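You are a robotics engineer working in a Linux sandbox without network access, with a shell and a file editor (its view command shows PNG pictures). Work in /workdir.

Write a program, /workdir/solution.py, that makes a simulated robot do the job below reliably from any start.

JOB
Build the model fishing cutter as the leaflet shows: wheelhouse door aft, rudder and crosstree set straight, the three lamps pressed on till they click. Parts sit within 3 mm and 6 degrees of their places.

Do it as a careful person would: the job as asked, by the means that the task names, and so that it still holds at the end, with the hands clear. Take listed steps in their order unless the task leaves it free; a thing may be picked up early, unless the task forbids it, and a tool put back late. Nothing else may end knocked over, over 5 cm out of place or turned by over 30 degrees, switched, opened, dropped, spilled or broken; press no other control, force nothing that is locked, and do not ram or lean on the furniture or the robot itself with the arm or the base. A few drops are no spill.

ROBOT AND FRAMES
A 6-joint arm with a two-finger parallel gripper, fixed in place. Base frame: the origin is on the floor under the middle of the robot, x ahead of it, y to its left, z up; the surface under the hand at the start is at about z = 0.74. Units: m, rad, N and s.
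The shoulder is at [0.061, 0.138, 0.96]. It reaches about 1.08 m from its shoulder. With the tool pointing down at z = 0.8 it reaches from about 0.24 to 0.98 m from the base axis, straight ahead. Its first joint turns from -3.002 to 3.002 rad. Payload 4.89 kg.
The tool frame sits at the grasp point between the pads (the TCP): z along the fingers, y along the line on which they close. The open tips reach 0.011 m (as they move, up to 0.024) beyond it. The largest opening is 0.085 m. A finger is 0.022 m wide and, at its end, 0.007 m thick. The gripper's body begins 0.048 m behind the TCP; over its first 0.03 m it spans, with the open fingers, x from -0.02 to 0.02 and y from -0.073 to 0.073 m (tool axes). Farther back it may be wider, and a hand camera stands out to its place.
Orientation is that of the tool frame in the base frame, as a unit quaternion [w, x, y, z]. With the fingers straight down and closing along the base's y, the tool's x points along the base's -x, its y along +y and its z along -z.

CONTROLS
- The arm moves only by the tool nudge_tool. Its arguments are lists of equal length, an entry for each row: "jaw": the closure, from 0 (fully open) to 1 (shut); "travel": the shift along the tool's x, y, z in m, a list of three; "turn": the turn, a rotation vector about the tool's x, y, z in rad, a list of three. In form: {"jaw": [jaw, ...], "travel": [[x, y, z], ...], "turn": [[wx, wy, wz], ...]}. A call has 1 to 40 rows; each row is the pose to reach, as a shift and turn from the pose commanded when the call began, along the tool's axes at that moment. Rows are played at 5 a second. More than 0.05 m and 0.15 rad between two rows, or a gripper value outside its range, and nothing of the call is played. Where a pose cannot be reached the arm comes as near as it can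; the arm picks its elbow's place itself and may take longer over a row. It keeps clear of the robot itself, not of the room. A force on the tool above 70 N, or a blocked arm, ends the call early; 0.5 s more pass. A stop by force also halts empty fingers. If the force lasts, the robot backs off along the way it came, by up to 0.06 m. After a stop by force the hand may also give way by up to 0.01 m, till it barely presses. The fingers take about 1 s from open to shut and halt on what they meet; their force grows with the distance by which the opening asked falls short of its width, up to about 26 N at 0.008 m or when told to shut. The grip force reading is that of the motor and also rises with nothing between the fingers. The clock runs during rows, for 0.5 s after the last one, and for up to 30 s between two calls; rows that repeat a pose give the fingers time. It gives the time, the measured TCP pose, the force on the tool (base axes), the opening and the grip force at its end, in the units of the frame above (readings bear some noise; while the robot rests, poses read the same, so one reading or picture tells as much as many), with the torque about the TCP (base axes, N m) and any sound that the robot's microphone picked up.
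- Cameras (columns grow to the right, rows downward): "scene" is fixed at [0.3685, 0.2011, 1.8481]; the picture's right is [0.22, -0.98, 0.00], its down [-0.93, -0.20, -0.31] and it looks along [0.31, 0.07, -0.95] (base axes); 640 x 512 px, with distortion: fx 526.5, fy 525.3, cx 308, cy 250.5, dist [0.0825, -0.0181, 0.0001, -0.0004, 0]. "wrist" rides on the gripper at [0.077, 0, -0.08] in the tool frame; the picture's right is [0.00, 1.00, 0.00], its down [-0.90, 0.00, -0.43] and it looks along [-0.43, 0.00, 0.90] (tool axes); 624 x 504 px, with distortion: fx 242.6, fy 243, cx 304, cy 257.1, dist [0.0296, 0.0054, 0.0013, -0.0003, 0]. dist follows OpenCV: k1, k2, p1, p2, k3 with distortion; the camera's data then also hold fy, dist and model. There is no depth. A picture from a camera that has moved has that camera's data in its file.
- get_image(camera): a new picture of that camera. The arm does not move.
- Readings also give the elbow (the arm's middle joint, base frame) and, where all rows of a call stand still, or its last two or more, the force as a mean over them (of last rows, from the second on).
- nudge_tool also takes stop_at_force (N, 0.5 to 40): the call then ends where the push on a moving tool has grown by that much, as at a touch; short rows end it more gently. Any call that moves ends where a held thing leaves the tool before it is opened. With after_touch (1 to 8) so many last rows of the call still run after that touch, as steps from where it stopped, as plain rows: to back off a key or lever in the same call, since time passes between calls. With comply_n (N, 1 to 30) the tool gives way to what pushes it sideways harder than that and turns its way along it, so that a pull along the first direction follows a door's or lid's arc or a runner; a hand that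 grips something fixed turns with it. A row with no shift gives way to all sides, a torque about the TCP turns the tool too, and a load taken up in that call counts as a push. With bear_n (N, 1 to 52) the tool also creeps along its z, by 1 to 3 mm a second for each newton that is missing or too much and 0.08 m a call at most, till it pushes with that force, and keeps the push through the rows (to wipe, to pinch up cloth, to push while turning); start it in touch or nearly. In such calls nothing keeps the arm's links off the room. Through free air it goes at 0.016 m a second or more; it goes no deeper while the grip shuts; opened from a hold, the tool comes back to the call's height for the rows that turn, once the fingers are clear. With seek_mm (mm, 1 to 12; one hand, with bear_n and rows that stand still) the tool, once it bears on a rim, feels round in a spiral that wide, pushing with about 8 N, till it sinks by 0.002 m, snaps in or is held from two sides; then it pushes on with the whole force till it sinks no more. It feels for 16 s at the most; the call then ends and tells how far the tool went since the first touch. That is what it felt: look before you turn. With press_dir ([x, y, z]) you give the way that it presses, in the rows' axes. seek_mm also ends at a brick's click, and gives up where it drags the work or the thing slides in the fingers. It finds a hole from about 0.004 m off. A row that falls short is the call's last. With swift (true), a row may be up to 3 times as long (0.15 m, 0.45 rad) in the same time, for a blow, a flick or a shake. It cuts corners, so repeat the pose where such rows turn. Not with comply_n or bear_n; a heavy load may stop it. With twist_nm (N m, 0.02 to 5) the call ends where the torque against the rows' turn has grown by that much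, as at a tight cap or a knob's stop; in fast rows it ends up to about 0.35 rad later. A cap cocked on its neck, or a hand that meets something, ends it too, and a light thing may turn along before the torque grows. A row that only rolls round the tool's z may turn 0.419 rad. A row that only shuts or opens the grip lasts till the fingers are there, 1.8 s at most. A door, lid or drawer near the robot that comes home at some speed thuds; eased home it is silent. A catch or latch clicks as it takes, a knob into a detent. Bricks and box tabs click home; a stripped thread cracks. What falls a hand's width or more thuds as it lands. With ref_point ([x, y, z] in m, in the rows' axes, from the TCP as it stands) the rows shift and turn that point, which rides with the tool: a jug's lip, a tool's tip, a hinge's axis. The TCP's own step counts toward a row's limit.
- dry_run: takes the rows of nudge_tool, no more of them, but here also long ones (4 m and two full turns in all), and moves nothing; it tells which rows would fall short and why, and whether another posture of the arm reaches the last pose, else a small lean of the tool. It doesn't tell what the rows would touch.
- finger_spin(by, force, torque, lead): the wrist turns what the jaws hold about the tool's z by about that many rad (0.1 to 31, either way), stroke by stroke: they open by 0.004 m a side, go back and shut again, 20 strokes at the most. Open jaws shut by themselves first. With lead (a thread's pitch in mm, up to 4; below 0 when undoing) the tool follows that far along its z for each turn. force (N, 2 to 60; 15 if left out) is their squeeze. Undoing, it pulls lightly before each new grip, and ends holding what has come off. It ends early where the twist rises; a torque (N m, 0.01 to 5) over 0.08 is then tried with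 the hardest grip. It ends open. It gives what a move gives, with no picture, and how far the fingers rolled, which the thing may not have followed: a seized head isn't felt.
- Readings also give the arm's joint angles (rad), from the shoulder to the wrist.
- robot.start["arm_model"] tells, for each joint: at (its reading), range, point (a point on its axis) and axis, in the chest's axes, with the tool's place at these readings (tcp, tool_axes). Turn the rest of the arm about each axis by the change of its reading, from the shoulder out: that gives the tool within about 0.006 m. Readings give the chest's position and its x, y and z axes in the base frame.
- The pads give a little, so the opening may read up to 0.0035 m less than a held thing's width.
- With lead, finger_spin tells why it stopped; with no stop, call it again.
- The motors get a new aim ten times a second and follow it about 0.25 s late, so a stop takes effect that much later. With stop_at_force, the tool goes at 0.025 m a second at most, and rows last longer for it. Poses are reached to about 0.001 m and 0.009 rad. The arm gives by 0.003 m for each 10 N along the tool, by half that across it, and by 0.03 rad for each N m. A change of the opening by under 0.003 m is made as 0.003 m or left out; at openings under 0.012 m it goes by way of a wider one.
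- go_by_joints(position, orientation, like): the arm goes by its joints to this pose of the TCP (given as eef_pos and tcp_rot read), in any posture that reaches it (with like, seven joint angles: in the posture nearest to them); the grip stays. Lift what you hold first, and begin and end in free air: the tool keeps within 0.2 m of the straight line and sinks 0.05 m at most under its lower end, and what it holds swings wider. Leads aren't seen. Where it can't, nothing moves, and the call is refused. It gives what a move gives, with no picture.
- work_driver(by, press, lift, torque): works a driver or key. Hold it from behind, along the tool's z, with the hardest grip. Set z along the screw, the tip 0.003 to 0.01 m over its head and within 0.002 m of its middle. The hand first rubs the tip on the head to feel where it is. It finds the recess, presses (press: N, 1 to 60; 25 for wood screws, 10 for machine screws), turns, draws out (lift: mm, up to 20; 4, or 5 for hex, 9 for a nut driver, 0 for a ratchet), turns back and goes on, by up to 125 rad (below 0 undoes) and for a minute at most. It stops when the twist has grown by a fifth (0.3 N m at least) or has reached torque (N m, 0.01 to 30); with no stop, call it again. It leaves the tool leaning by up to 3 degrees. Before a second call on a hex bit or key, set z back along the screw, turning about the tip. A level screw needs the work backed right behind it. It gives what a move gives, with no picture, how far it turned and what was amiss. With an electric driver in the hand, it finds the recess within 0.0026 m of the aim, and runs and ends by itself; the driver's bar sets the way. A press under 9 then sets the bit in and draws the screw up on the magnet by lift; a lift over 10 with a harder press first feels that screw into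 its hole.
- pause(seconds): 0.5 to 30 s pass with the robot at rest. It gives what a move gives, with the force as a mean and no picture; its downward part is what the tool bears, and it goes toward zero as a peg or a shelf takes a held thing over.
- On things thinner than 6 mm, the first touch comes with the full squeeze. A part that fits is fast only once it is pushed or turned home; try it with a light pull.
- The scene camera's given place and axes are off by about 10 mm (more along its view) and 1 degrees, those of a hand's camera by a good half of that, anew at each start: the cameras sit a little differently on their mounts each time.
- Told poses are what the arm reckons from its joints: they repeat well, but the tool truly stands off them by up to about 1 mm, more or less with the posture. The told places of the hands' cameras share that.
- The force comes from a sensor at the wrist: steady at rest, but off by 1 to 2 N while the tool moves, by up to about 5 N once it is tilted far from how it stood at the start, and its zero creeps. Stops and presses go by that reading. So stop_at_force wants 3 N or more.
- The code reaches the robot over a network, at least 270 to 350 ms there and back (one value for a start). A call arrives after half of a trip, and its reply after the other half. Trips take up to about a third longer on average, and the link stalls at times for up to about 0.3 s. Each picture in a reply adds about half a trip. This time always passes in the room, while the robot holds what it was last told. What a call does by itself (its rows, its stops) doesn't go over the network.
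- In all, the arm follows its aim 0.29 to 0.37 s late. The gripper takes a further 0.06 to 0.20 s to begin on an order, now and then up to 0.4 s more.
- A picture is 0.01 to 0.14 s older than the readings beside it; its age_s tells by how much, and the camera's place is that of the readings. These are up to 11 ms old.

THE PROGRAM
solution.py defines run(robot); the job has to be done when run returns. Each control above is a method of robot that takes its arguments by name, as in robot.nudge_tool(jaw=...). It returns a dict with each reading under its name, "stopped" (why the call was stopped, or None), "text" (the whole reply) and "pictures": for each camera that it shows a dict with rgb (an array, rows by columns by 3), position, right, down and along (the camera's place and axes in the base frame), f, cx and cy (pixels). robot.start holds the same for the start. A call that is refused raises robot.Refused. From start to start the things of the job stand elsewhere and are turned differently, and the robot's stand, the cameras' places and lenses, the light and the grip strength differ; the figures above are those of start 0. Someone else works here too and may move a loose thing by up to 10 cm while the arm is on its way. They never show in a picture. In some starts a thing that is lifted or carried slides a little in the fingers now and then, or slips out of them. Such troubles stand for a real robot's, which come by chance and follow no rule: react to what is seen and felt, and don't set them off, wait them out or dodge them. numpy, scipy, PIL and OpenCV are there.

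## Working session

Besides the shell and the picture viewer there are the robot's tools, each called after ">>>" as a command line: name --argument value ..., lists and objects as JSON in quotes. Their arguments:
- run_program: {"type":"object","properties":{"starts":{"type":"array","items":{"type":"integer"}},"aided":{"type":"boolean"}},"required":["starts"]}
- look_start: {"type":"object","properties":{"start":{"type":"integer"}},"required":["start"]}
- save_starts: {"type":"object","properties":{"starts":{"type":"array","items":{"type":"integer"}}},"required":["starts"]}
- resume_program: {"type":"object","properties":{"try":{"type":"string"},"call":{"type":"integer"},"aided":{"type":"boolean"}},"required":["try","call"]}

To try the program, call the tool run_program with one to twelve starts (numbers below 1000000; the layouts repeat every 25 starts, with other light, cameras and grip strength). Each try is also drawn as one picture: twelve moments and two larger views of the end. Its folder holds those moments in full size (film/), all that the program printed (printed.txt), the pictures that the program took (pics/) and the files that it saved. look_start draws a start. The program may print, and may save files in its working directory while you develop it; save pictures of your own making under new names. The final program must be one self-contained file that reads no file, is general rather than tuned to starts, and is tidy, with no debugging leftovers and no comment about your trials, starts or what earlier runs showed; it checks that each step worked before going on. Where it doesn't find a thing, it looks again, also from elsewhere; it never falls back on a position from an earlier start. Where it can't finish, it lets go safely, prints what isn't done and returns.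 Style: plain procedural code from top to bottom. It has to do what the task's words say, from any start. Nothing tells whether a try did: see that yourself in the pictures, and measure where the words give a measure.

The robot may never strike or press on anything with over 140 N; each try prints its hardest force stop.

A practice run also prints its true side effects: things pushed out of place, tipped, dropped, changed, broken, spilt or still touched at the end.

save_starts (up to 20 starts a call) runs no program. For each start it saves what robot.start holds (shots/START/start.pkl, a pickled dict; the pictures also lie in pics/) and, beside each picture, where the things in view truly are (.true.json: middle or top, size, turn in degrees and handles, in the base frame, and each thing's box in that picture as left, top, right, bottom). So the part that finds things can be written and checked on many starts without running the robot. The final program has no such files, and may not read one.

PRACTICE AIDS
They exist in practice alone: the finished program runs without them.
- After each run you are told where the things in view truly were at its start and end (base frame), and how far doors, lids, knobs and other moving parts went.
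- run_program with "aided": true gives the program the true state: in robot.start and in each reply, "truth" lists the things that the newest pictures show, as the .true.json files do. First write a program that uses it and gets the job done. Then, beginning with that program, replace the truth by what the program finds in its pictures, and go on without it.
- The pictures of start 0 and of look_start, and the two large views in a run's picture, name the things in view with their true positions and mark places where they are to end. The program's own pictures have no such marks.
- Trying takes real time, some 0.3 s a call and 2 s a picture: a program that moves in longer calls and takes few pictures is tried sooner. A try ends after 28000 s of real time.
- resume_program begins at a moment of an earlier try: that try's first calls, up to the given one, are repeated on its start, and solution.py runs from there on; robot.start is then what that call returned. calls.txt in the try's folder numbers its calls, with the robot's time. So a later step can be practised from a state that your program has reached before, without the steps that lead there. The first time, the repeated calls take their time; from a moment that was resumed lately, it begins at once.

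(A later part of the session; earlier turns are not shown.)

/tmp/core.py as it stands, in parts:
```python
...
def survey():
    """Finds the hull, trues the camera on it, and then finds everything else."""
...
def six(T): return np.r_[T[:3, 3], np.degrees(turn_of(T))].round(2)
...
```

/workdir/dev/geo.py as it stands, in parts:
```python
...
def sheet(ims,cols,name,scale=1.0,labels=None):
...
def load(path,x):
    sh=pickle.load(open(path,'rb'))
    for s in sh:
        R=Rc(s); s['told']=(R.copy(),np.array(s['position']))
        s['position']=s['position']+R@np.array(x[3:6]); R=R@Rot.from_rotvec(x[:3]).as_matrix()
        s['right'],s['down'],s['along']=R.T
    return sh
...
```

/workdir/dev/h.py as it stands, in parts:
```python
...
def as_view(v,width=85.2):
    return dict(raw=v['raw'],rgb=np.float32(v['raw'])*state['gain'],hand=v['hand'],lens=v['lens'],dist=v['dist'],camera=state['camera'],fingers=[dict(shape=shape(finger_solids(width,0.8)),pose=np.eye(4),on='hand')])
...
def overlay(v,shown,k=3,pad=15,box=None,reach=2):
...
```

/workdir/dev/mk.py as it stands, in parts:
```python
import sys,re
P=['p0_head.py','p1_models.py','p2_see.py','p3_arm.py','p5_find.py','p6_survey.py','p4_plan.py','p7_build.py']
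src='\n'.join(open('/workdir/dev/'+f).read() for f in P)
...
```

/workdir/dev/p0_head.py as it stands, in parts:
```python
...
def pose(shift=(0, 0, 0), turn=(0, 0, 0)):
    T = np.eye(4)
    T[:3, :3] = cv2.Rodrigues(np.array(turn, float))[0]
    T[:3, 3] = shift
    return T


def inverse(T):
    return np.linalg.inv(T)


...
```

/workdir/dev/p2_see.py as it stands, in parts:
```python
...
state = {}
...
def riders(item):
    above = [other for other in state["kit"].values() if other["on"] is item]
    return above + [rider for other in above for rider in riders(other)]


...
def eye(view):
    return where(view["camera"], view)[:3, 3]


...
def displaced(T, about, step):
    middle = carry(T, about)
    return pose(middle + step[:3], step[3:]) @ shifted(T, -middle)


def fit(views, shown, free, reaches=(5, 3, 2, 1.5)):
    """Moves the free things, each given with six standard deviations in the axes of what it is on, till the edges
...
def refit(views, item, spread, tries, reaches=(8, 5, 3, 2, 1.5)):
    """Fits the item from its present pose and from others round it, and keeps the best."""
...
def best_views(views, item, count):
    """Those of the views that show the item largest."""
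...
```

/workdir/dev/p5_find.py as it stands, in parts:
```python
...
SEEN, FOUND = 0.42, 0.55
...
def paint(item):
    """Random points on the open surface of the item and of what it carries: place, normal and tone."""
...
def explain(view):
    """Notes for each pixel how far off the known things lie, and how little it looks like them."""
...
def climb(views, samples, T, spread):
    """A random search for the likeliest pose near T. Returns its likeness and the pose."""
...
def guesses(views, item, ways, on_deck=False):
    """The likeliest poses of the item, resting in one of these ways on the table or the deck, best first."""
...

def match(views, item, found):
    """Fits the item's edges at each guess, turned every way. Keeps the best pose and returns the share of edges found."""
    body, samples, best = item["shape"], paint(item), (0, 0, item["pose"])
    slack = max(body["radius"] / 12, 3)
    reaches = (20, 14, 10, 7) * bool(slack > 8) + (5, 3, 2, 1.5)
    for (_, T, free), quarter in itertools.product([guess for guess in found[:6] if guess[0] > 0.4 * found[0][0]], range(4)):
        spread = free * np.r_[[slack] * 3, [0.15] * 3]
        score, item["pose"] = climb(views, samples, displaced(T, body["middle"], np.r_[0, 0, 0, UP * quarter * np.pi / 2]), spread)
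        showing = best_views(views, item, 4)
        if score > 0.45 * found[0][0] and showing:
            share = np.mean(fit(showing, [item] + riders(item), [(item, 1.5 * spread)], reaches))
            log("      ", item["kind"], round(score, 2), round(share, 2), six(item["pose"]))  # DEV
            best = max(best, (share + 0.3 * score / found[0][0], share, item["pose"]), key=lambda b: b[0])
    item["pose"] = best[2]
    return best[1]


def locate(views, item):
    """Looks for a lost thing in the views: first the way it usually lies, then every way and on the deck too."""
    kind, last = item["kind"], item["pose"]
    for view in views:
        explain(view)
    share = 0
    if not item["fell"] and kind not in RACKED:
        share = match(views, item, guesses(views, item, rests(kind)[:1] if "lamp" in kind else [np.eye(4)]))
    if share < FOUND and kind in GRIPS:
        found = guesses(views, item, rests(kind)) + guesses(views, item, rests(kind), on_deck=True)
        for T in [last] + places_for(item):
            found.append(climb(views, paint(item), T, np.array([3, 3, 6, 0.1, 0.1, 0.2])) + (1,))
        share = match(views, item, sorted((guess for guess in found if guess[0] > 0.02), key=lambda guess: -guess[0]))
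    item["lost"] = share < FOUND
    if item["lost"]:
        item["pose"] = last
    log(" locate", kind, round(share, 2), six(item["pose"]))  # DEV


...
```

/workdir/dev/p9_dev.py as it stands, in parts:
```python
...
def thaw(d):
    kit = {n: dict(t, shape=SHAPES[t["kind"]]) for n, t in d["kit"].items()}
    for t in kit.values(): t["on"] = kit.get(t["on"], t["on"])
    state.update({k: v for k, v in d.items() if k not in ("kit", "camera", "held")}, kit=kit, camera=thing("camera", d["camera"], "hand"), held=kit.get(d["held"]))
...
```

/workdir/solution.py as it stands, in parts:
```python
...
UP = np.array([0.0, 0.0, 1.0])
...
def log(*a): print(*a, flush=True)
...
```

```bash
cd /workdir/dev; cat p6_survey.py; cat p4_plan.py; cat p9_dev.py; cat h.py; cat t6.py
```

```text
# ---------------------------------------------------------------- looking over the table


def polar(bearing, radius, z):
    return state["shoulder"] * (1, 1, 0) + (radius * np.cos(bearing), radius * np.sin(bearing), z)


def free_width():
    return None if state["held"] else FULL_WIDTH


def look_over(turn):
    """Views of the whole table. Each further turn takes them from other places."""
    bearings = [b for b in np.radians(np.arange(-150, 150, 2)) if inside_table(polar(b, 700, 0)) > 0] or [-1, 1]
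    near, far = ((570, 0), (830, 1.5)) if turn % 2 == 0 else ((620, -2.6), (850, -1.5))
    views = []
    for (radius, roll), shares in ((near, (0.83, 0.5, 0.17)), (far, (0.15, 0.38, 0.62, 0.85))):
        for share in shares:
            point = polar(np.interp(share, (0, 1), (bearings[0], bearings[-1])) + 0.04 * turn, radius, state["table"] + 295)
            go(drawn_in(hand_at(point + UP * 110 * bool(state["held"]), -UP, roll)), free_width())
            views.append(look())
    return views


def facing(target, pointing, roll, distance):
    """A hand pose from which the camera has the target in the open part of its picture."""
    T = hand_at(target, pointing, roll)
    for _ in range(3):
        T = hand_at(target - T[:3, :3] @ carry(CAMERA_MOUNT, (0, -0.15 * distance, distance)), pointing, roll)
    return drawn_in(T)


def look_round(target, distance=260):
    """Views of one place from four sides."""
    held, points, views = state["held"], obstacles(), []
    body = hand_with(free_width() or state["width"], held, held and held["pose"])
    out = unit((target - state["shoulder"]) * (1, 1, 0))
    left = np.cross(UP, out)
    for roll, tilt in ((2.5, 0 * out), (0.8, 0.45 * left), (-0.8, 0.45 * out), (-2.5, -0.45 * left)):
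        for farther in range(0, 200, 30):
            T = facing(target, tilt - UP, roll, distance + farther)
            if reachable(T) and clearance(T, body, points) > 25 and over_table(T, body) > 70:
                go(T, free_width())
                views.append(look())
                break
    return views


def take_stock(views):
    """Checks the things on the table against the views, and looks in them for those that are lost."""
    for item in known():
        showing = best_views(views, item, 3) if item["on"] is None and item["kind"] != "leaflet" else []
        if showing:
            last = item["pose"]
            share = np.mean(fit(showing, [item] + riders(item), [(item, FLAT * (2, 2, 0, 0, 0, 0.05))]))
            log(" stock", item["kind"], len(showing), round(share, 2))  # DEV
            if share < SEEN:
                item.update(pose=last, lost=True)
    for item in sorted(state["kit"].values(), key=lambda item: (item["kind"] != "hull", -item["shape"]["radius"])):
        if item["lost"] and (item["kind"] == "hull" or not state["kit"]["hull"]["lost"]):
            locate(views, item)


def search(wanted, views=()):
    """Looks till the wanted things are found: round the place where one was last, then all over the table."""
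    views = list(views)
    for turn in range(4):
        missing = [item for item in wanted if is_lost(item)]
        if not missing:
            return
        if turn == 0 and not views:
            views = look_round(np.r_[where(missing[0])[:2, 3], state["table"] + 40], 300)
        elif turn > 0:
            views = views[-11:] + look_over(turn - 1 + (len(views) > 4))
        take_stock(views)
    missing = [item["kind"] for item in wanted if is_lost(item)]
    if missing:
        raise GiveUp("not found: " + ", ".join(missing))


def survey():
    """Finds the hull, trues the camera on it, and then finds everything else."""
    hull, leaflet, rack = (state["kit"][name] for name in ("hull", "leaflet", "rack"))
    scene = make_view(state["robot"].start["pictures"]["scene"])
    balance([scene])
    outline_table([scene])
    for turn in range(3):
        views = look_over(turn)
        state["gain"] *= balance(views)
        outline_table(views)
        for item in (hull, leaflet, rack):
            for view in views:
                explain(view)
            found = guesses(views, item, [np.eye(4)])
            item.update(pose=found[0][1] if found else item["pose"], lost=not found)
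        around = [] if hull["lost"] else look_round(carry(hull["pose"], (0, 0, 82)))
        hull["lost"] = leaflet["lost"] = rack["lost"] = True
        place = calibrate(around, hull["pose"]) if len(around) > 2 else None
        if place is not None:
            views += around
            hull.update(pose=place, lost=False)
            fit(views, [hull], [(state["camera"], MOUNT_PLAY), (hull, (5, 5, 1, 0, 0, 0.05))], (3, 2, 1.5, 1.5))
            state["table"] = hull["pose"][2, 3]
            log(" hull", six(hull["pose"]), "camera", six(inverse(CAMERA_MOUNT) @ state["camera"]["pose"]), state["gain"])  # DEV
            outline_table(views)
            return search(list(state["kit"].values()), views)
    raise GiveUp("not found: hull")

# ---------------------------------------------------------------- how each part may be held


def grip(axis, x, z, width, lowest=1.5):
    """The pads close along this axis of the part, round a point of it, and stay so far above its foot."""
    turn = {"x": (0, 0, np.pi / 2), "y": (0, 0, 0), "z": (np.pi / 2, 0, 0)}[axis]
    return dict(frame=pose((x, 0, z), turn), width=width, lowest=lowest)


LAMP_GRIPS = [grip("y", 0, 18.5, 14.6)]
GRIPS = {"casing": [grip("y", 6, 14, 56), grip("z", 0, 10, 20)],
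         "wheelhouse": [grip("y", 0, 33, 49.5), grip("x", 0, 33, 48)],
         "roof": [grip("y", 0, 5, 58), grip("x", 0, 5, 56)],
         "funnel": [grip("y", 0, 36, 20), grip("y", 0, 22, 20)],
         "hatch": [grip("y", 0, 12, 56, 8.5), grip("x", 0, 12, 50, 8.5)],
         "box": [grip("y", 0, 17, 48, 7), grip("x", 0, 17, 28, 7)],
         "capstan": [grip("y", 0, 20, 24)],
         "crosstree": [grip("x", 0, 5, 14), grip("y", 0, 5, 68)],
         "lifebuoy": [grip("y", 0, 5, 33, 1.0)],
         "red lamp": LAMP_GRIPS, "green lamp": LAMP_GRIPS, "yellow lamp": LAMP_GRIPS,
         "main mast": [grip("y", 0, 94, 11.5)],
         "mizzen mast": [grip("y", 0, 101, 11.6), grip("x", 0, 130, 5.8)],
         "flag": [grip("y", 0, 20, 14), grip("x", -17.7, 18, 49.5)],
         "rudder": [grip("y", -8, 12, 11.6), grip("x", -10.9, 12, 30.8)]}
OPEN_TO_TAKE, OPEN_TO_LEAVE, STAND_OFF, MOST_LEAN = 15.0, 9.0, 50.0, 1.12


def backed(T, by):
    return T @ pose((0, 0, -by))


def lean(T):
    return np.arccos(np.clip(-T[..., 2, 2], -1, 1))


def seated_hand(body, hold, width, lowest, ups):
    """Raises a hand, given in the part's axes, till its pads clear what the part rests on."""
    tip = tip_reach(width)
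    hand = backed(hold, tip - 10)
    for up in ups:
        floor = (body["corners"] @ up).min() + (lowest if up[2] > 0.9 else 1.2)
        hand = shifted(hand, up * max(0, floor - (carry(hand, [(-11, 0, tip), (11, 0, tip)]) @ up).min()))
    middle = carry(inverse(hand), hold[:3, 3])
    return hand if abs(middle[0]) < 10 and middle[2] < tip + 1.5 else None


def best_end(places, hand, width, opening, rise, points):
    """The place at which this hold leaves the arm most reach and the fingers most room, as (cost, place)."""
    ranked, shut, opened = [], hand_with(width), hand_with(min(width + opening, FULL_WIDTH))
    for P in places:
        T = P @ hand
        way = [T, backed(T, STAND_OFF), shifted(T, UP * rise)]
        if all(reachable(W) for W in way) and over_table(T, shut) > 0.3:
            _, stretch, roll = posture(way[1])
            ranked.append((0.15 * roll ** 2 + (max(0, stretch - 770) / 25) ** 2, P, way))
    best = (np.inf, None)
    for cost, P, way in sorted(ranked, key=lambda r: r[0]):
        if cost < best[0]:
            gap = min([clearance(way[0], shut, points)] + [clearance(W, opened, points) for W in way])
            if gap > 1:
                best = min(best, (cost + (max(0, 6 - gap) / 4) ** 2, P), key=lambda b: b[0])
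    return best


def upright_holds(places, hold):
    """Those of the places at which the pads close most nearly level and the hand comes from above."""
    hands = places @ hold
    slope = np.abs(hands[:, 2, 1]) + 9 * (lean(hands) > MOST_LEAN)
    return places[slope < min(slope.min() + 0.05, 0.3)]


def plan_hold(item, ends, rise, lean_cost):
    """The best way to hold the item on its way to one of the ends, or None."""
    kind, points, best = item["kind"], obstacles(item), dict(cost=np.inf)
    alike, pitches = np.array(ALIKE[kind]), np.radians(sorted(range(-165, 181, 15), key=abs))
    firsts, lasts = where(item) @ alike, np.vstack([end @ alike for end in ends])
    for (rank, choice), pitch, side in itertools.product(enumerate(GRIPS[kind]), pitches, turns(1 + len(alike) % 2)):
        hold, width = choice["frame"] @ side @ pose(turn=(0, pitch, 0)) @ pose(turn=(np.pi, 0, 0)), choice["width"]
        starts, stops = upright_holds(firsts, hold), upright_holds(lasts, hold)
        if not len(starts) or not len(stops):
            continue
        cost = 3 * lean(starts[0] @ hold) ** 2 + lean_cost * lean(stops[0] @ hold) ** 2 + rank * (0.2 if len(alike) > 1 else 3)
        hand = seated_hand(item["shape"], hold, width, choice["lowest"], [starts[0][2, :3], stops[0][2, :3]])
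        if hand is None or cost > best["cost"]:
            continue
        take_cost, take = best_end(starts, hand, width, OPEN_TO_TAKE, 35, points)
        if cost + take_cost < best["cost"]:
            leave_cost, leave = best_end(stops, hand, width, OPEN_TO_LEAVE, rise + 12, points)
            if cost + take_cost + leave_cost < best["cost"]:
                turned = inverse(where(item)) @ take
                best = dict(cost=cost + take_cost + leave_cost, hand=turned @ hand, width=width, end=leave @ inverse(turned))
    return best if best["cost"] < np.inf else None


def free_spots(item, count):
    """Spots on the table, in easy reach and with room round them."""
    spots = table_grid(30)
    radius = length(spots - state["shoulder"][:2])
    spots = spots[(inside_table(spots) > 55) & (radius > 430) & (radius < 800)]
    room = np.minimum(KDTree(obstacles(item)[:, :2]).query(spots)[0] - item["shape"]["radius"], 110)
    score = room - 0.04 * length(spots - where(item)[:2, 3]) + 10 * CHANCE.normal(size=len(spots))
    return spots[np.argsort(-score)[:count]]


def on_table(spots, rest):
    return [pose((x, y, state["table"]), (0, 0, a)) @ rest for x, y in spots for a in np.arange(8) * np.pi / 4]


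def plan_regrip(item):
    """A move to a free spot from which the part can be taken better: upright if that can be done."""
    spots = free_spots(item, 3)
    for rest in sorted(rests(item["kind"]), key=lambda T: -T[2, 2]):
        plan = plan_hold(item, on_table(spots, rest), 20, 3)
        if plan:
            return plan
    return None

# DEV ------------------------------------------------------------
import pickle, time, os
np.set_printoptions(precision=2, suppress=True, linewidth=220)
DEV = dict(calls=0, t=0, notes=[], file=None, t0=time.time())
RESUME = None
def log(*a):
    if DEV["file"] is None: DEV["file"] = open("log.txt", "w")
    print("%4d %4.0f" % (DEV["calls"], DEV["t"]), *a, file=DEV["file"], flush=True)
    if str(a[0]).startswith("!!"): DEV["notes"].append(" ".join(map(str, (DEV["calls"],) + a)))
def log_play(reply, end, n, options):
    DEV["t"] = reply["time"]
    log("   play", n, {k: v for k, v in options.items() if k != "press_dir"} or "", (state["hand"][:3, 3] - end[:3, 3]).round(1), np.round(reply["ft_force"], 1), round(state["width"], 1), reply["stopped"] or "",
        [l for l in reply["text"].splitlines() if "heard" in l] or "", reply.get("heard") or "")
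def log_plan(item, plan, direct):
    log("  plan", direct, plan and (round(plan["cost"], 2), plan["width"], "lean", np.degrees([lean(where(item) @ plan["hand"]), lean(plan["end"] @ plan["hand"])]).round(), six(where(item))), "cpu", round(time.time() - DEV["t0"]))
def keep(view, picture):
    view["n"] = DEV["calls"]; view["raw"] = picture["rgb"]
    pickle.dump(dict(view={k: view[k] for k in ("raw", "hand", "lens", "dist")}, state=frozen()), open("v%04d.pkl" % view["n"], "wb"))
def frozen():
    names = {id(t): n for n, t in state["kit"].items()}
    d = {k: v for k, v in state.items() if k not in ("robot", "kit", "camera", "held")}
    d["camera"] = state["camera"]["pose"]; d["held"] = names.get(id(state["held"]))
    d["kit"] = {n: dict({k: v for k, v in t.items() if k not in ("shape", "on")}, on=names.get(id(t["on"]), t["on"])) for n, t in state["kit"].items()}
    return d
def thaw(d):
    kit = {n: dict(t, shape=SHAPES[t["kind"]]) for n, t in d["kit"].items()}
    for t in kit.values(): t["on"] = kit.get(t["on"], t["on"])
    state.update({k: v for k, v in d.items() if k not in ("kit", "camera", "held")}, kit=kit, camera=thing("camera", d["camera"], "hand"), held=kit.get(d["held"]))
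def snapshot(item):
    pickle.dump(dict(state=frozen(), name=[n for n, t in state["kit"].items() if t is item][0], calls=DEV["calls"]), open("s%04d.pkl" % DEV["calls"], "wb"))
def restore(open_steps):
    if RESUME is None: return False
    d = pickle.loads(RESUME); thaw(d["state"]); DEV["calls"] = d["calls"]; note(state["robot"].start)
    del open_steps[:open_steps.index(d["name"])]
    return True
def draw(view, shown, name, k=2):
    im = cv2.resize(view["raw"], None, fx=k, fy=k, interpolation=cv2.INTER_CUBIC).copy()
    for t in shown:
        e = outline(view, t, known()); o, w = snap(view, e, 2)
        for p, a, b in zip(e["uv"], o, w):
            q = (p + 0.5) * k - 0.5
            cv2.circle(im, (int(q[0] * 8), int(q[1] * 8)), 7, (0, 0, 255) if (b > 0 and abs(a) < 1) else (255, 0, 255), -1, cv2.LINE_AA, 3)
    cv2.imwrite("o%04d_%s_%s.jpg" % (view["n"], name, shown[0]["kind"].replace(" ", "_")), im[:, :, ::-1])
def six(T): return np.r_[T[:3, 3], np.degrees(turn_of(T))].round(2)
class counting:
    def __init__(self, robot): self.robot = robot
    def __getattr__(self, name):
        a = getattr(self.robot, name)
        if name in ("nudge_tool", "get_image", "pause", "go_by_joints", "dry_run"): DEV["calls"] += 1
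        return a
def report():
    print("; ".join(DEV["notes"])[-900:]); print("calls", DEV["calls"], "sim", round(DEV["t"]), "real", round(time.time() - DEV["t0"]))
    pickle.dump(frozen(), open("end.pkl", "wb"))
import os
os.environ['OMP_NUM_THREADS']='1'; os.environ['OPENBLAS_NUM_THREADS']='1'
import pickle, sys, time, json, glob
_a=sys.argv; sys.argv=['x']; sys.path.insert(0,'/workdir/dev'); import mk; sys.argv=_a
open('/tmp/core.py','w').write(mk.src)
exec(compile(mk.src,'/tmp/core.py','exec'))
cv2.setNumThreads(1)
from geo import sheet
def log(*a):
    if VERBOSE or not str(a[0]).startswith('   '): print(*a,flush=True)
VERBOSE=bool(os.environ.get('V'))
NAMES={'cutter hull':'hull','engine casing':'casing','wheelhouse':'wheelhouse','wheelhouse roof':'roof','funnel':'funnel','fish hatch':'hatch','lifebuoy':'lifebuoy','fish box':'box','capstan':'capstan','main mast':'main mast','crosstree':'crosstree','mizzen mast':'mizzen mast','danish flag':'flag','rudder':'rudder','red side lamp':'red lamp','green side lamp':'green lamp'}
def as_view(v,width=85.2):
    return dict(raw=v['raw'],rgb=np.float32(v['raw'])*state['gain'],hand=v['hand'],lens=v['lens'],dist=v['dist'],camera=state['camera'],fingers=[dict(shape=shape(finger_solids(width,0.8)),pose=np.eye(4),on='hand')])
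def loadv(f):
    d=pickle.load(open(f,'rb')); thaw(d['state']); return as_view(d['view'],state['width'])
def overlay(v,shown,k=3,pad=15,box=None,reach=2):
    E=[outline(v,t,all_but(*shown)+shown) for t in shown]
    uv=np.vstack([e['uv'] for e in E]+[np.zeros((0,2))])
    if box is None:
        if len(uv)==0: uv=np.array([[100,100.]])
        lo=np.maximum(uv.min(0)-pad,0).astype(int); hi=(uv.max(0)+pad).astype(int)
    else: lo,hi=np.array(box[:2]),np.array(box[2:])
    im=cv2.resize(v['raw'][lo[1]:hi[1],lo[0]:hi[0]],None,fx=k,fy=k,interpolation=cv2.INTER_CUBIC).copy()
    for e in E:
        o,w=snap(v,e,reach)
        for p,a,b in zip(e['uv'],o,w):
            q=(p-lo+0.5)*k-0.5
            cv2.circle(im,(int(q[0]*8),int(q[1]*8)),8,(0,0,255) if (b>0 and abs(a)<1) else (255,0,255),-1,cv2.LINE_AA,3)
    return im
exec(open('h.py').read())
class R: pass
for s in map(int,sys.argv[1:]):
    d=pickle.load(open('/workdir/runs/009_start%d/survey.pkl'%s,'rb')); r=R(); r.start=d['start']; state.clear(); begin(r)
    def look_over(turn):
        if turn: raise GiveUp('again')
        return [as_view(v) for v in d['views'][:7]]
    def look_round(*a): return [as_view(v) for v in d['views'][7:]]
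    out=[]
    def log(*a):
        if a[0]==' locate': out.append('%s %.2f'%(a[1][:6],a[2]))
    t0=time.time()
    try: survey()
    except GiveUp as e: print(e)
    errs=[]
    for t in state['kit'].values():
        m=carry(where(t),t['shape']['middle'])
        tr=[length(np.array(u['centre'][:2])*1000-m[:2]) for u in d['start']['truth'] if NAMES.get(u['name'])==t['kind']]
        if tr and min(tr)>4.5: errs.append((t['kind'],round(min(tr))))
    print(s,round(time.time()-t0),six(state['kit']['leaflet']['pose'])[[0,1,5]],' '.join(out),errs,flush=True)
    pickle.dump(frozen(),open('/tmp/state%d.pkl'%s,'wb'))
```

```bash
cd /workdir/dev; cat p7_build.py; ls ../runs; ls ../shots 2>/dev/null
```

```text
# ---------------------------------------------------------------- taking and fitting one part

IN_HAND, SLID = np.array([1.2, 0.3, 0.5, 0.01, 0.02, 0.01]), np.array([4, 0.3, 4, 0.02, 0.15, 0.02])
ON_SEAT, HULL_PLAY = np.array([1.5, 1.5, 1, 0.025, 0.025, 0.06]), (1.5, 1.5, 0.5, 0, 0, 0.006)


def is_round(item):
    return len(ALIKE[item["kind"]]) > 4


def step_of(item):
    name = next(name for name, other in state["kit"].items() if other is item)
    _, carrier, at, depth = next(step for step in STEPS if step[0] == name)
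    return state["kit"][carrier], at, depth


def seat_of(item):
    """Where the part belongs, in the axes of what carries it."""
    carrier, at, _ = step_of(item)
    twist = heading(state["kit"]["hull"]["pose"]) - heading(where(carrier))
    return pose(at, (0, 0, twist * is_round(carrier)))


def places_for(item):
    """Poses off the table at which a part may be: on its way onto its seat, or in the rack."""
    carrier, _, depth = step_of(item)
    places = [shifted(where(carrier) @ seat_of(item), UP * rise) for rise in (0, depth)]
    return places + [where(state["kit"]["rack"]) @ T for kind, T in RACKED.items() if kind == item["kind"]]


def off_seat(item):
    """How far the part is from its seat: sideways, upward, in tilt and in heading."""
    misses = [inverse(where(step_of(item)[0]) @ seat_of(item)) @ where(item) @ S for S in ALIKE[item["kind"]]]
    miss = min(misses, key=lambda T: length(turn_of(T)))
    return length(miss[:2, 3]), miss[2, 3], np.arccos(min(miss[2, 2], 1)), abs(heading(miss)) * (not is_round(item))


def attach(item, carrier):
    item.update(pose=inverse(where(carrier)) @ where(item) if carrier else where(item), on=carrier)


def lose(item, why):
    item.update(pose=where(item), on=None, lost=True)
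    raise Mishap(why)


def check_base(view, base):
    """Trues the hull's or the rack's pose on a near view. Returns whether it is still there."""
    last = base["pose"]
    share = fit([view], [base], [(base, HULL_PLAY)], (7, 5, 3, 2, 1.5))[0]
    if share < 0.6:
        base["pose"] = last
        share = refit([view], base, FLAT * (6, 6, 0, 0, 0, 0.04), 8)
    log("  base", base["kind"], round(share, 2), six(inverse(last) @ base["pose"]))  # DEV
    if share < 0.5:
        base.update(pose=last, lost=True)
    return not base["lost"]


def base_of(item):
    return item if item["on"] is None else base_of(item["on"])


def take(item, plan):
    """Looks at the part from near by and grips it."""
    width = min(plan["width"] + OPEN_TO_TAKE, FULL_WIDTH)
    if not go(backed(where(item) @ plan["hand"], STAND_OFF), width):
        raise Mishap("the hand did not reach the part")
    view, expected, last = look(), where(item), item["pose"]
    if item["on"] and not check_base(view, base_of(item)):
        raise Mishap("what the part stands on has moved")
    resting = item["on"] is None and carry(last, item["shape"]["corners"])[:, 2].min() < state["table"] + 3
    spread = np.array([3, 3, 0.3, 0, 0, 0.1]) if resting else ON_SEAT
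    share = refit([view], item, spread, 1)
    if share < 0.6:
        item["pose"] = last
        share = refit([view], item, 2 * spread, 10)
    log("  close", item["kind"], round(share, 2), six(inverse(last) @ item["pose"])); draw(view, [item], "close")  # DEV
    if share < SEEN:
        item["pose"] = last
        lose(item, f"the {item['kind']} is not where it was")
    change = inverse(expected @ plan["hand"]) @ where(item) @ plan["hand"]
    if length(change[:3, 3]) > 6 or length(turn_of(change)) > 0.2:
        raise Mishap(f"the {item['kind']} has shifted")
    grasp = where(item) @ plan["hand"]
    slide(backed(grasp, 22), 20)
    slide(grasp, 4, stop_at_force=6)
    if length(grasp[:3, 3] - state["hand"][:3, 3]) < 3:
        set_width(0)
        if abs(state["width"] - plan["width"] + 0.5) < 3:
            hold, off = inverse(plan["hand"]), carry(inverse(state["hand"]), grasp[:3, 3])
            item.update(pose=shifted(hold, off * (1, 0, 1)), on="hand")
            state.update(held=item, grip=state["width"])
            return
        set_width(width)
    slide(backed(grasp, STAND_OFF), 12)
    item["fell"] = True
    lose(item, f"the fingers missed the {item['kind']}")


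def lift(item, carrier):
    """Draws the part off what carried it, or up from the table."""
    rise = 35 if carrier is None or carrier["kind"] == "rack" else step_of(item)[2] + 15
    way = UP if carrier is None else where(item)[:3, 2] * np.sign(where(item)[2, 2])
    slide(drawn_in(shifted(state["hand"], way * rise)), 8 if carrier is None else 4)


def sight(item, carrier):
    """Sees how the part lies in the fingers and where its seat is. Returns whether the hull is still there."""
    view, last = look(), item["pose"]
    if carrier and not check_base(view, base_of(carrier)):
        return False
    if carrier and carrier["on"]:
        share = refit([view], carrier, ON_SEAT * (1 if "mast" in carrier["kind"] else 0.4), 1, (5, 3, 2, 1.5))
        log("  carrier", carrier["kind"], round(share, 2), six(carrier["pose"]))  # DEV
    share = refit([view], item, IN_HAND, 1, (5, 3, 2, 1.5))
    near, moved = item["pose"], length(carry(item["pose"], item["shape"]["middle"]) - carry(last, item["shape"]["middle"]))
    log("  hover", item["kind"], round(share, 2), six(item["pose"] @ inverse(last)), round(moved, 1))  # DEV
    if share < 0.55 or moved > 1.5:
        item["pose"] = last
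        wide = refit([view], item, SLID, 20)
        log("  slid?", round(wide, 2), six(item["pose"] @ inverse(last)))  # DEV
        if wide < share + 0.06:
            item["pose"] = near
    draw(view, [item] + [carrier] * bool(carrier), "hover")  # DEV
    return True


def above(item, goal):
    """How far the held part's lower end is from its place at the goal, along the base axes."""
    foot = np.array([0, 0, 0 if goal[2, 2] > 0 else item["shape"]["corners"][:, 2].max()])
    return carry(where(item), foot) - carry(goal, foot)


def lower(item, goal, depth, force):
    """Lowers the held part till it bears with the force: slowly at the seat's mouth and at its bottom."""
    off = above(item, goal)
    level, levels = off[2], []
    while level > -4 - force / 2:
        level -= 1 if level < 6 or abs(level - depth) < 5 else 3.5
        levels.append(level)
    sideways = off * (1, 1, 0) * (off[2] > depth + 1)
    play([shifted(state["hand"], UP * (level - off[2]) - sideways) for level in levels or [off[2]]], stop_at_force=force)
    log("  lowered", above(item, goal), force, state["sounds"])  # DEV
    return above(item, goal)[2]


def push_home(item, goal, depth):
    """Lowers the part into its seat, feeling for the way in if it lands on the rim. Returns whether it went in."""
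    is_lamp, state["sounds"] = "lamp" in item["kind"], ""
    enough = 5 if is_lamp else min(depth / 2, 3)
    height = lower(item, goal, depth, 4)
    for _ in range(2):
        if height > enough:
            play([state["hand"]] * 2, bear_n=8, seek_mm=3, press_dir=(-state["hand"][2, :3]).tolist())
            log("  sought", above(item, goal))  # DEV
            height = above(item, goal)[2]
            if enough < height < depth - 1.5:
                height = lower(item, goal, depth, 4)
    if is_lamp and height <= enough and "click" not in state["sounds"]:
        lower(item, goal, depth, 25)
    item["clicked"] = "click" in state["sounds"]
    return height <= enough


def let_go(item, carrier, goal):
    """Opens the fingers, backs off and sees how the part has come to rest."""
    state["held"] = None
    item.update(pose=goal, on=None)
    attach(item, carrier)
    set_width(state["grip"] + OPEN_TO_LEAVE)
    slide(backed(state["hand"], STAND_OFF), 10)
    view, last = look(), item["pose"]
    if carrier and not check_base(view, base_of(carrier)):
        raise Mishap("the hull has moved")
    share = refit([view], item, ON_SEAT if carrier else FLAT * (3, 3, 0, 0, 0, 0.1), 1, (5, 3, 2, 1.5))
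    log("  placed", item["kind"], round(share, 2), six(inverse(last) @ item["pose"])); draw(view, [item], "placed")  # DEV
    if share < SEEN:
        item.update(pose=last, fell=True)
        lose(item, f"the {item['kind']} did not stay")


def put(item, carrier, seat, depth):
    """Brings the held part to a pose on the carrier, or on the table, and leaves it there. Returns whether it did."""

    def goal():
        return where(carrier) @ seat if carrier else seat

    def hand_for(rise):
        return shifted(goal(), UP * rise) @ inverse(item["pose"])

    for attempt in range(4):
        if carrier and is_lost(carrier):
            search([carrier])
        if not reachable(hand_for(depth + 8)) or clearance(hand_for(0), hand_with(state["width"]), obstacles()) < -1:
            return False
        if length(hand_for(depth + 8)[:3, 3] - state["hand"][:3, 3]) > 25:
            go(drawn_in(hand_for(depth + 33)))
        slide(hand_for(depth + 8), 12)
        if not sight(item, carrier):
            continue
        slide(hand_for(depth + 4), 4)
        if push_home(item, goal(), depth) if depth else lower(item, goal(), 0, 4) < 6:
            let_go(item, carrier, goal())
            return True
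        slide(shifted(state["hand"], UP * max(depth + 8 - above(item, goal())[2], 5)), 4)
    return False


def set_aside(item):
    """Puts the held part down: back in the rack, or on a free spot of the table."""
    hand, rack = inverse(item["pose"]), state["kit"]["rack"]
    if item["kind"] in RACKED and put(item, rack, RACKED[item["kind"]], 22):
        return
    spots, points = free_spots(item, 3), obstacles()
    for rest in sorted(rests(item["kind"]), key=lambda T: -T[2, 2]):
        places = upright_holds(np.vstack([T @ np.array(ALIKE[item["kind"]]) for T in on_table(spots, rest)]), hand)
        place = best_end(places, hand, state["grip"], OPEN_TO_LEAVE, 20, points)[1]
        if place is not None and put(item, None, place, 0):
            return
    spot = hand_at(np.r_[spots[0], state["table"]], -UP, 0)
    body = hand_with(state["width"], item, item["pose"])
    go(shifted(spot, UP * (40 - over_table(spot, body))))
    slide(shifted(state["hand"], -UP * 50), 2, stop_at_force=4)
    item.update(pose=where(item), on=None, lost=True, fell=True)
    state["held"] = None
    set_width(state["grip"] + 2 * OPEN_TO_TAKE)
    slide(backed(state["hand"], 70), 12)


def press(item):
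    """Presses a lamp down with the shut fingertips."""
    top, points = carry(where(item), (0, 0, 23.3)), obstacles(item)
    out = unit((top - state["shoulder"]) * (1, 1, 0))
    for tilt, roll in itertools.product((0, 0.2, 0.4, 0.6), (0, 0.8, -0.8, 1.6, -1.6)):
        T = backed(hand_at(top, tilt * out - UP, roll), tip_reach(0))
        if reachable(shifted(T, UP * 30)) and clearance(shifted(T, -UP * 3), hand_with(0), points) > 1.5:
            go(shifted(T, UP * 30), 0)
            slide(shifted(T, UP * 10), 10)
            state["sounds"] = ""
            slide(shifted(T, -UP * 22), 1, stop_at_force=35)
            log("  pressed", state["hand"][:3, 3] - T[:3, 3], state["sounds"])  # DEV
            item["clicked"] = "click" in state["sounds"]
            slide(shifted(T, UP * 30), 8)
            return


def fit_part(item):
    """Brings one part to its seat, and begins anew after each mishap."""
    carrier, _, depth = step_of(item)
    nudged = pressed = 0
    for attempt in range(12):
        log("==", item["kind"], "attempt", attempt); snapshot(item)  # DEV
        try:
            search([carrier, item])
            sideways, height, tilt, twist = off_seat(item)
            engaged = sideways < 4 and tilt < 0.15 and -4 < height < depth - 1
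            log("  off seat", np.round([sideways, height, tilt, twist], 2), item["clicked"])  # DEV
            if engaged:
                attach(item, carrier)
            if engaged and "lamp" in item["kind"]:
                if item["clicked"] or pressed > 1 and height < 1.5:
                    return
                pressed += 1
                press(item)
                continue
            if engaged and sideways < 2.8 and abs(height) < 2.5 and tilt < 0.09 and twist < 0.06:
                return
            plan = plan_hold(item, [where(carrier) @ seat_of(item)], depth, 12)
            direct, plan = plan is not None, plan or plan_regrip(item)
            log_plan(item, plan, direct)  # DEV
            if plan is None:
                item["fell"] = True
                lose(item, f"there is no room to grip the {item['kind']}")
            seat, stood_on = inverse(where(carrier)) @ plan["end"], item["on"]
            take(item, plan)
            if direct and engaged and nudged < 2:
                nudged += 1
                slide(shifted(where(carrier) @ seat, UP * max(height, 1)) @ inverse(item["pose"]), 2, stop_at_force=10)
                push_home(item, where(carrier) @ seat, depth)
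                let_go(item, carrier, where(carrier) @ seat)
                continue
            lift(item, stood_on)
            if not (put(item, carrier, seat, depth) if direct else put(item, None, plan["end"], 0)):
                set_aside(item)
        except Mishap as mishap:
            log("!! mishap:", mishap)  # DEV
            slide(drawn_in(shifted(state["hand"], UP * 30)), 10)
    raise GiveUp(f"the {item['kind']} would not go in its place")


# ---------------------------------------------------------------- the job


def inspect():
    """Looks at the finished boat from all sides, and returns the names of the parts that are not as they should be."""
    hull, wrong = state["kit"]["hull"], []
    views = look_round(carry(hull["pose"], (-120, 0, 130)), 230) + look_round(carry(hull["pose"], (80, 0, 130)), 230)
    fit(views, [hull], [(hull, HULL_PLAY)])
    for name, *_ in STEPS:
        item = state["kit"][name]
        last, showing = item["pose"], best_views(views, item, 4)
        share = refit(showing, item, ON_SEAT, 1, (5, 3, 2, 1.5)) if showing else 1
        if share < 0.55:
            item["pose"] = last
            share = refit(showing, item, ON_SEAT * (1, 1, 1, 1, 1, 4), 10)
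        sideways, height, tilt, twist = off_seat(item)
        log(" inspect", name, len(showing), round(share, 2), np.round([sideways, height, tilt, twist], 2))  # DEV
        if share < 0.3:
            item.update(pose=where(item["on"]) @ last, on=None, lost=True, fell=True)
        if share < 0.3 or sideways > 2.8 or abs(height) > 2.5 or tilt > 0.09 or twist > 0.07:
            wrong.append(name)
    return wrong


def begin(robot):
    kit = {name: thing(name, np.eye(4)) for name in ("hull", "leaflet", "rack")}
    kit.update({name: thing(name.replace("upper ", ""), np.eye(4)) for name, *_ in STEPS})
    for name, item in kit.items():
        item.update(dict(pose=RACKED[name], on=kit["rack"]) if name in RACKED else dict(lost=True))
    state.update(robot=robot, kit=kit, camera=thing("camera", CAMERA_MOUNT, "hand"), table=740.0, gain=np.ones(3, np.float32),
                 shoulder=np.array(robot.start["chest position"]) * 1000 + (60, 0, 0), offset=np.zeros(3),
                 held=None, jaw=0.0, sounds="")
    note(robot.start)


def run(robot):
    robot = counting(robot)  # DEV
    begin(robot)
    open_steps, reason = [step[0] for step in STEPS], "it is not as it should be"
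    try:
        if restore(open_steps):  # DEV
            pass  # DEV
        else:  # DEV
            survey()  # DEDENT
        for _ in range(3):
            while open_steps:
                fit_part(state["kit"][open_steps[0]])
                open_steps.pop(0)
            open_steps = inspect()
            if not open_steps:
                break
    except (GiveUp, Mishap, robot.Refused) as error:
        reason = str(error)
    try:
        if state["held"]:
            set_aside(state["held"])
        go(drawn_in(shifted(state["hand"], UP * max(0, state["table"] + 330 - state["hand"][2, 3]))))
    except (GiveUp, Mishap, robot.Refused) as error:
        print(f"Could not draw back: {error}.")
    print(f"Not done ({reason}): {', '.join(open_steps)}." if open_steps else "The cutter is built.")
    report()  # DEV
002_start1
003_start0
004_start11
005_start11
006_start11
007_start11
008_start11
009_start0
009_start1
009_start10
009_start11
009_start2
009_start3
009_start4
009_start5
009_start6
009_start7
009_start8
009_start9
0
1
10
11
2
3
4
5
6
7
8
9
```

```bash
cd /workdir/dev; V=1 timeout 500 python t6.py 0 2>&1 | head -60; ls /tmp/state*.pkl
```

```text
again
0 146 [870.15   0.38 171.89] leafle 0.39 rack 0.73 casing 0.92 roof 0.96 hatch 0.77 wheelh 0.80 crosst 0.20 box 0.89 box 0.93 funnel 0.18 lifebu 0.82 capsta 0.22 green  0.73 red la 0.76 yellow 0.70 [('funnel', 729), ('capstan', 666), ('crosstree', 470)]
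/tmp/state0.pkl
/tmp/state1.pkl
/tmp/state10.pkl
/tmp/state11.pkl
/tmp/state2.pkl
/tmp/state3.pkl
/tmp/state4.pkl
/tmp/state5.pkl
/tmp/state6.pkl
/tmp/state7.pkl
/tmp/state8.pkl
/tmp/state9.pkl
```

View /workdir/start0/pics/000_scene.png

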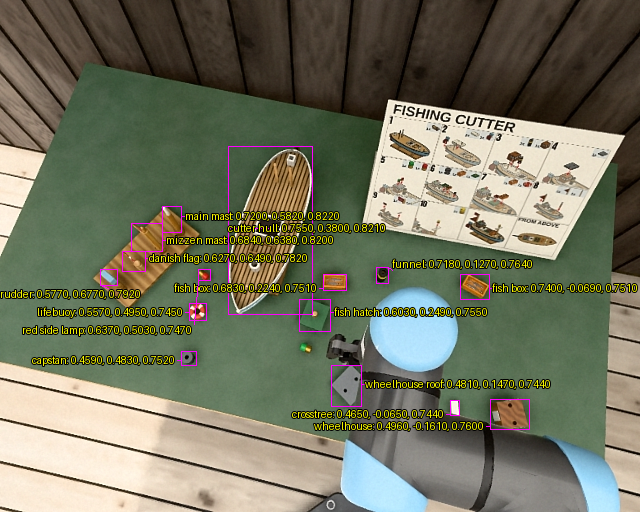

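```bash
cd /workdir/dev; cat > t11.py <<'EOF'
exec(open('h.py').read())
s=int(sys.argv[1])
d=pickle.load(open('/workdir/runs/009_start%d/survey.pkl'%s,'rb'))
thaw(pickle.load(open('/tmp/state%d.pkl'%s,'rb')))
for n,t in state['kit'].items():
    if n!='hull' and t['on'] is None: t['lost']=True
views=[as_view(v) for v in d['views']]
L=state['kit']['leaflet']
for v in views: explain(v)
f=guesses(views,L,[np.eye(4)])
for g in f: print(round(g[0],2),six(g[1]))
print(match(views,L,f), six(L['pose']))
sh=best_views(views,L,4)
sheet([overlay(v,[L],1,box=(0,0,624,504)) for v in sh],2,'a')
EOF
V=1 python t11.py 0
```

```text
0.89 [880.02   9.47 740.13   0.     0.   169.84]
0.46 [1029.71  -71.92  740.13    0.      0.    124.13]
0.38 [ 973.45 -126.88  740.13    0.      0.     34.2 ]
0.36 [1020.76   87.92  740.13   -0.     -0.   -114.54]
       leaflet 0.79 0.26 [854.02  -6.3  740.13   0.     0.   174.76]
       leaflet 0.75 0.17 [883.02  17.16 740.13   0.     0.   164.54]
       leaflet 0.55 0.13 [ 953.61  -56.32  740.13   -0.     -0.   -171.43]
       leaflet 0.42 0.2 [968.79  27.84 740.13   0.     0.    39.3 ]
       leaflet 0.72 0.36 [849.14 -16.19 740.13   0.     0.   176.91]
       leaflet 0.55 0.21 [ 914.26  -60.38  740.13   -0.     -0.   -175.01]
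       leaflet 0.56 0.15 [ 945.75   10.51  740.13   -0.     -0.   -152.99]
       leaflet 0.47 0.15 [984.77 138.33 740.13   0.     0.   132.07]
0.35587188612099646 [849.14 -16.19 740.13   0.     0.   176.91]Traceback (most recent call last):
  File "/workdir/dev/t11.py", line 14, in <module>
    sheet([overlay(v,[L],1,box=(0,0,624,504)) for v in sh],2,'a')
    ~~~~~^^^^^^^^^^^^^^^^^^^^^^^^^^^^^^^^^^^^^^^^^^^^^^^^^^^^^^^^
  File "/workdir/dev/geo.py", line 25, in sheet
    cv2.imwrite('/workdir/v/'+name,np.vstack([np.hstack(out[i:i+cols]) for i in range(0,len(out),cols)])[:,:,::-1])
    ~~~~~~~~~~~^^^^^^^^^^^^^^^^^^^^^^^^^^^^^^^^^^^^^^^^^^^^^^^^^^^^^^^^^^^^^^^^^^^^^^^^^^^^^^^^^^^^^^^^^^^^^^^^^^^^
cv2.error: OpenCV(4.12.0) /io/opencv/modules/imgcodecs/src/loadsave.cpp:1051: error: (-2:Unspecified error) could not find a writer for the specified extension in function 'imwrite_'
```

```bash
cd /workdir/dev; python - <<'EOF'
s=open('p5_find.py').read()
old=s[s.index('def match('):s.index('def locate(')]
new='''def match(views, item, found):
    """Fits the item's edges at each guess, turned every way. Keeps the best pose and returns the share of edges found."""
    body, samples, best = item["shape"], paint(item), (0, 0, item["pose"], None, None)
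    slack = max(body["radius"] / 12, 3)
    reaches = (20, 14, 10, 7) * bool(slack > 8) + (5, 3, 2, 1.5)
    for (_, T, free), quarter in itertools.product([guess for guess in found[:6] if guess[0] > 0.4 * found[0][0]], range(4)):
        spread = free * np.r_[[slack] * 3, [0.15] * 3]
        score, item["pose"] = climb(views, samples, displaced(T, body["middle"], np.r_[0, 0, 0, UP * quarter * np.pi / 2]), spread)
        showing = best_views(views, item, 4)
        if score > 0.45 * found[0][0] and showing:
            share = np.mean(fit(showing, [item] + riders(item), [(item, 1.5 * spread)], reaches))
            log("      ", item["kind"], round(score, 2), round(share, 2), six(item["pose"]))  # DEV
            best = max(best, (share + 0.3 * score / found[0][0], share, item["pose"], showing, spread), key=lambda b: b[0])
    _, share, item["pose"], showing, spread = best
    for _ in range(3):
        if 0.25 < share < FOUND + 0.05:
            share = refit(showing, item, 0.7 * spread, 5, reaches)
    return share


'''
s=s.replace(old,new); open('p5_find.py','w').write(s)
EOF
sed -i "s/2,'a')/2,'a.png')/" t11.py; V=1 python t11.py 0
```

```text
0.89 [880.02   9.47 740.13   0.     0.   169.84]
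0.46 [1029.71  -71.92  740.13    0.      0.    124.13]
0.38 [ 973.45 -126.88  740.13    0.      0.     34.2 ]
0.36 [1020.76   87.92  740.13   -0.     -0.   -114.54]
       leaflet 0.79 0.26 [854.02  -6.3  740.13   0.     0.   174.76]
       leaflet 0.75 0.17 [883.02  17.16 740.13   0.     0.   164.54]
       leaflet 0.55 0.13 [ 953.61  -56.32  740.13   -0.     -0.   -171.43]
       leaflet 0.42 0.2 [968.79  27.84 740.13   0.     0.    39.3 ]
       leaflet 0.72 0.36 [849.14 -16.19 740.13   0.     0.   176.91]
       leaflet 0.55 0.21 [ 914.26  -60.38  740.13   -0.     -0.   -175.01]
       leaflet 0.56 0.15 [ 945.75   10.51  740.13   -0.     -0.   -152.99]
       leaflet 0.47 0.15 [984.77 138.33 740.13   0.     0.   132.07]
0.5842293906810035 [ 834.63  -17.1   740.13   -0.     -0.   -178.78]
```

View /workdir/v/a.png

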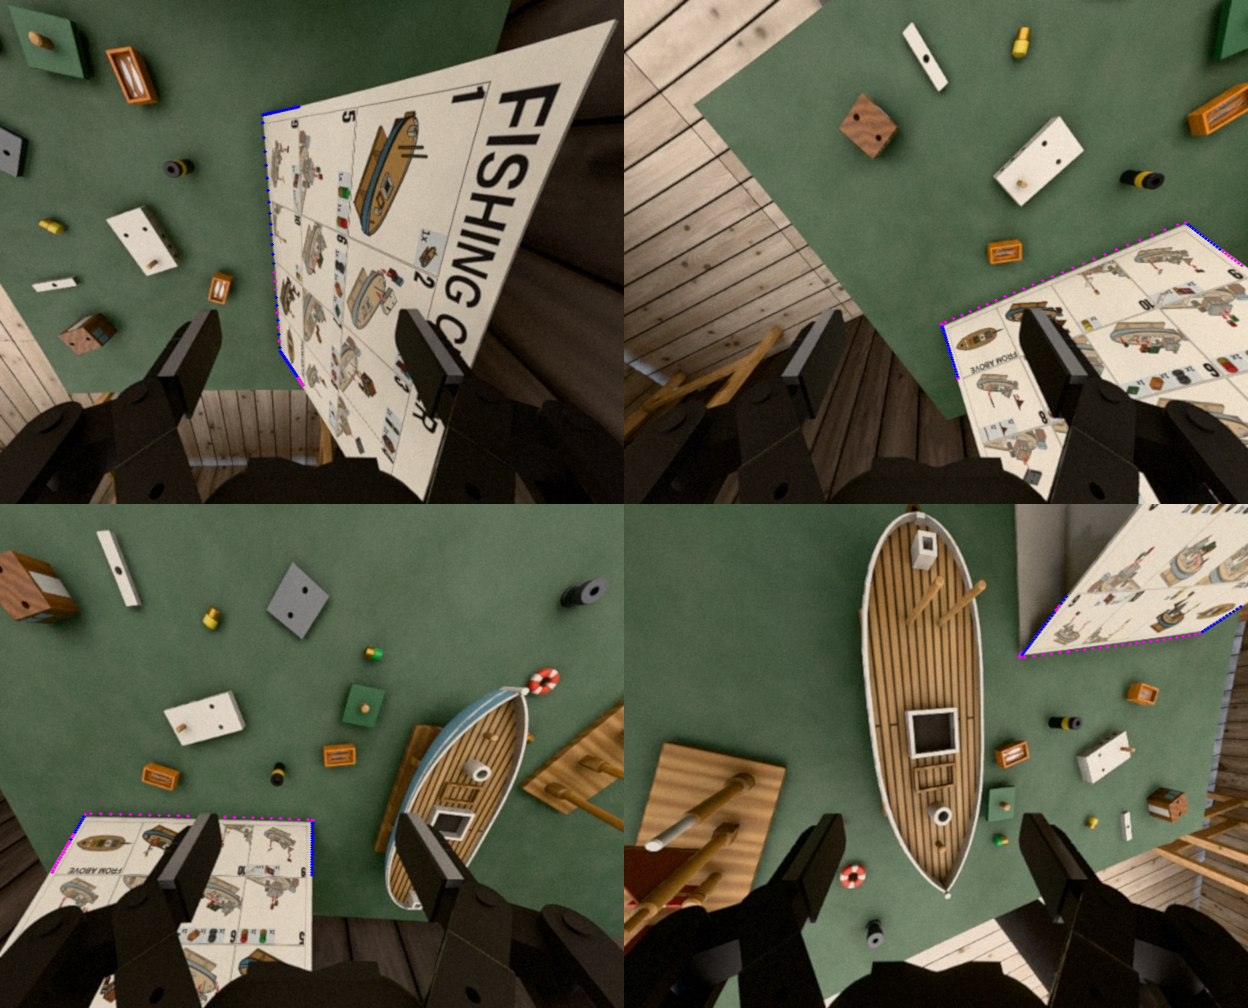

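```bash
cd /workdir/dev; cat > t12.py <<'EOF'
exec(open('h.py').read())
for s in range(0,12):
    d=pickle.load(open('/workdir/runs/009_start%d/survey.pkl'%s,'rb'))
    thaw(pickle.load(open('/tmp/state%d.pkl'%s,'rb')))
    views=[as_view(v) for v in d['views']]
    L=state['kit']['leaflet']; L['lost']=False
    if s==0: L['pose']=pose((834.6,-17.1,740.1),(0,0,np.radians(-178.78)))
    sh=best_views(views,L,6)
    last=L['pose']
    a=fit(sh,[L],[(L,(5,5,0,0,0,0.02))])
    last=L['pose']
    b=fit(sh,[L],[(L,(5,5,5,0.05,0.05,0.02))])
    print(s,len(sh),np.round([a[0],b[0]],2),six(inverse(last)@L['pose']))
EOF
python t12.py
```

```text
0 6 [0.54 0.94] [-0.7  -1.95  4.57  0.3   1.45  0.06]
1 5 [0.89 0.97] [ 1.1  -1.83  1.92  0.3   1.09 -0.14]
2 5 [0.76 0.96] [ 1.41 -1.03  2.76  0.13  1.95  0.12]
3 3 [0.79 0.99] [ 1.57 -2.54  2.68  0.42  1.33  0.17]
4 4 [0.83 0.96] [ 1.34  0.18  2.06 -0.44  1.14  0.06]
5 6 [0.76 0.98] [0.44 0.46 3.04 0.13 1.57 1.03]
6 6 [0.72 0.95] [-0.54 -0.01  3.75  0.12  1.69  0.8 ]
7 6 [0.7  0.94] [ 0.87 -2.    2.97  0.11  1.44  0.16]
8 5 [0.82 0.97] [ 0.98 -3.29  2.47  0.27  1.49  0.15]
9 3 [0.74 0.98] [ 1.58 -2.09  2.25  0.36  1.07  0.04]
10 6 [0.72 0.97] [-0.14 -0.06  3.14  0.14  1.92  0.86]
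11 5 [0.72 0.97] [ 0.77 -1.19  2.42  0.12  1.61  0.04]
```

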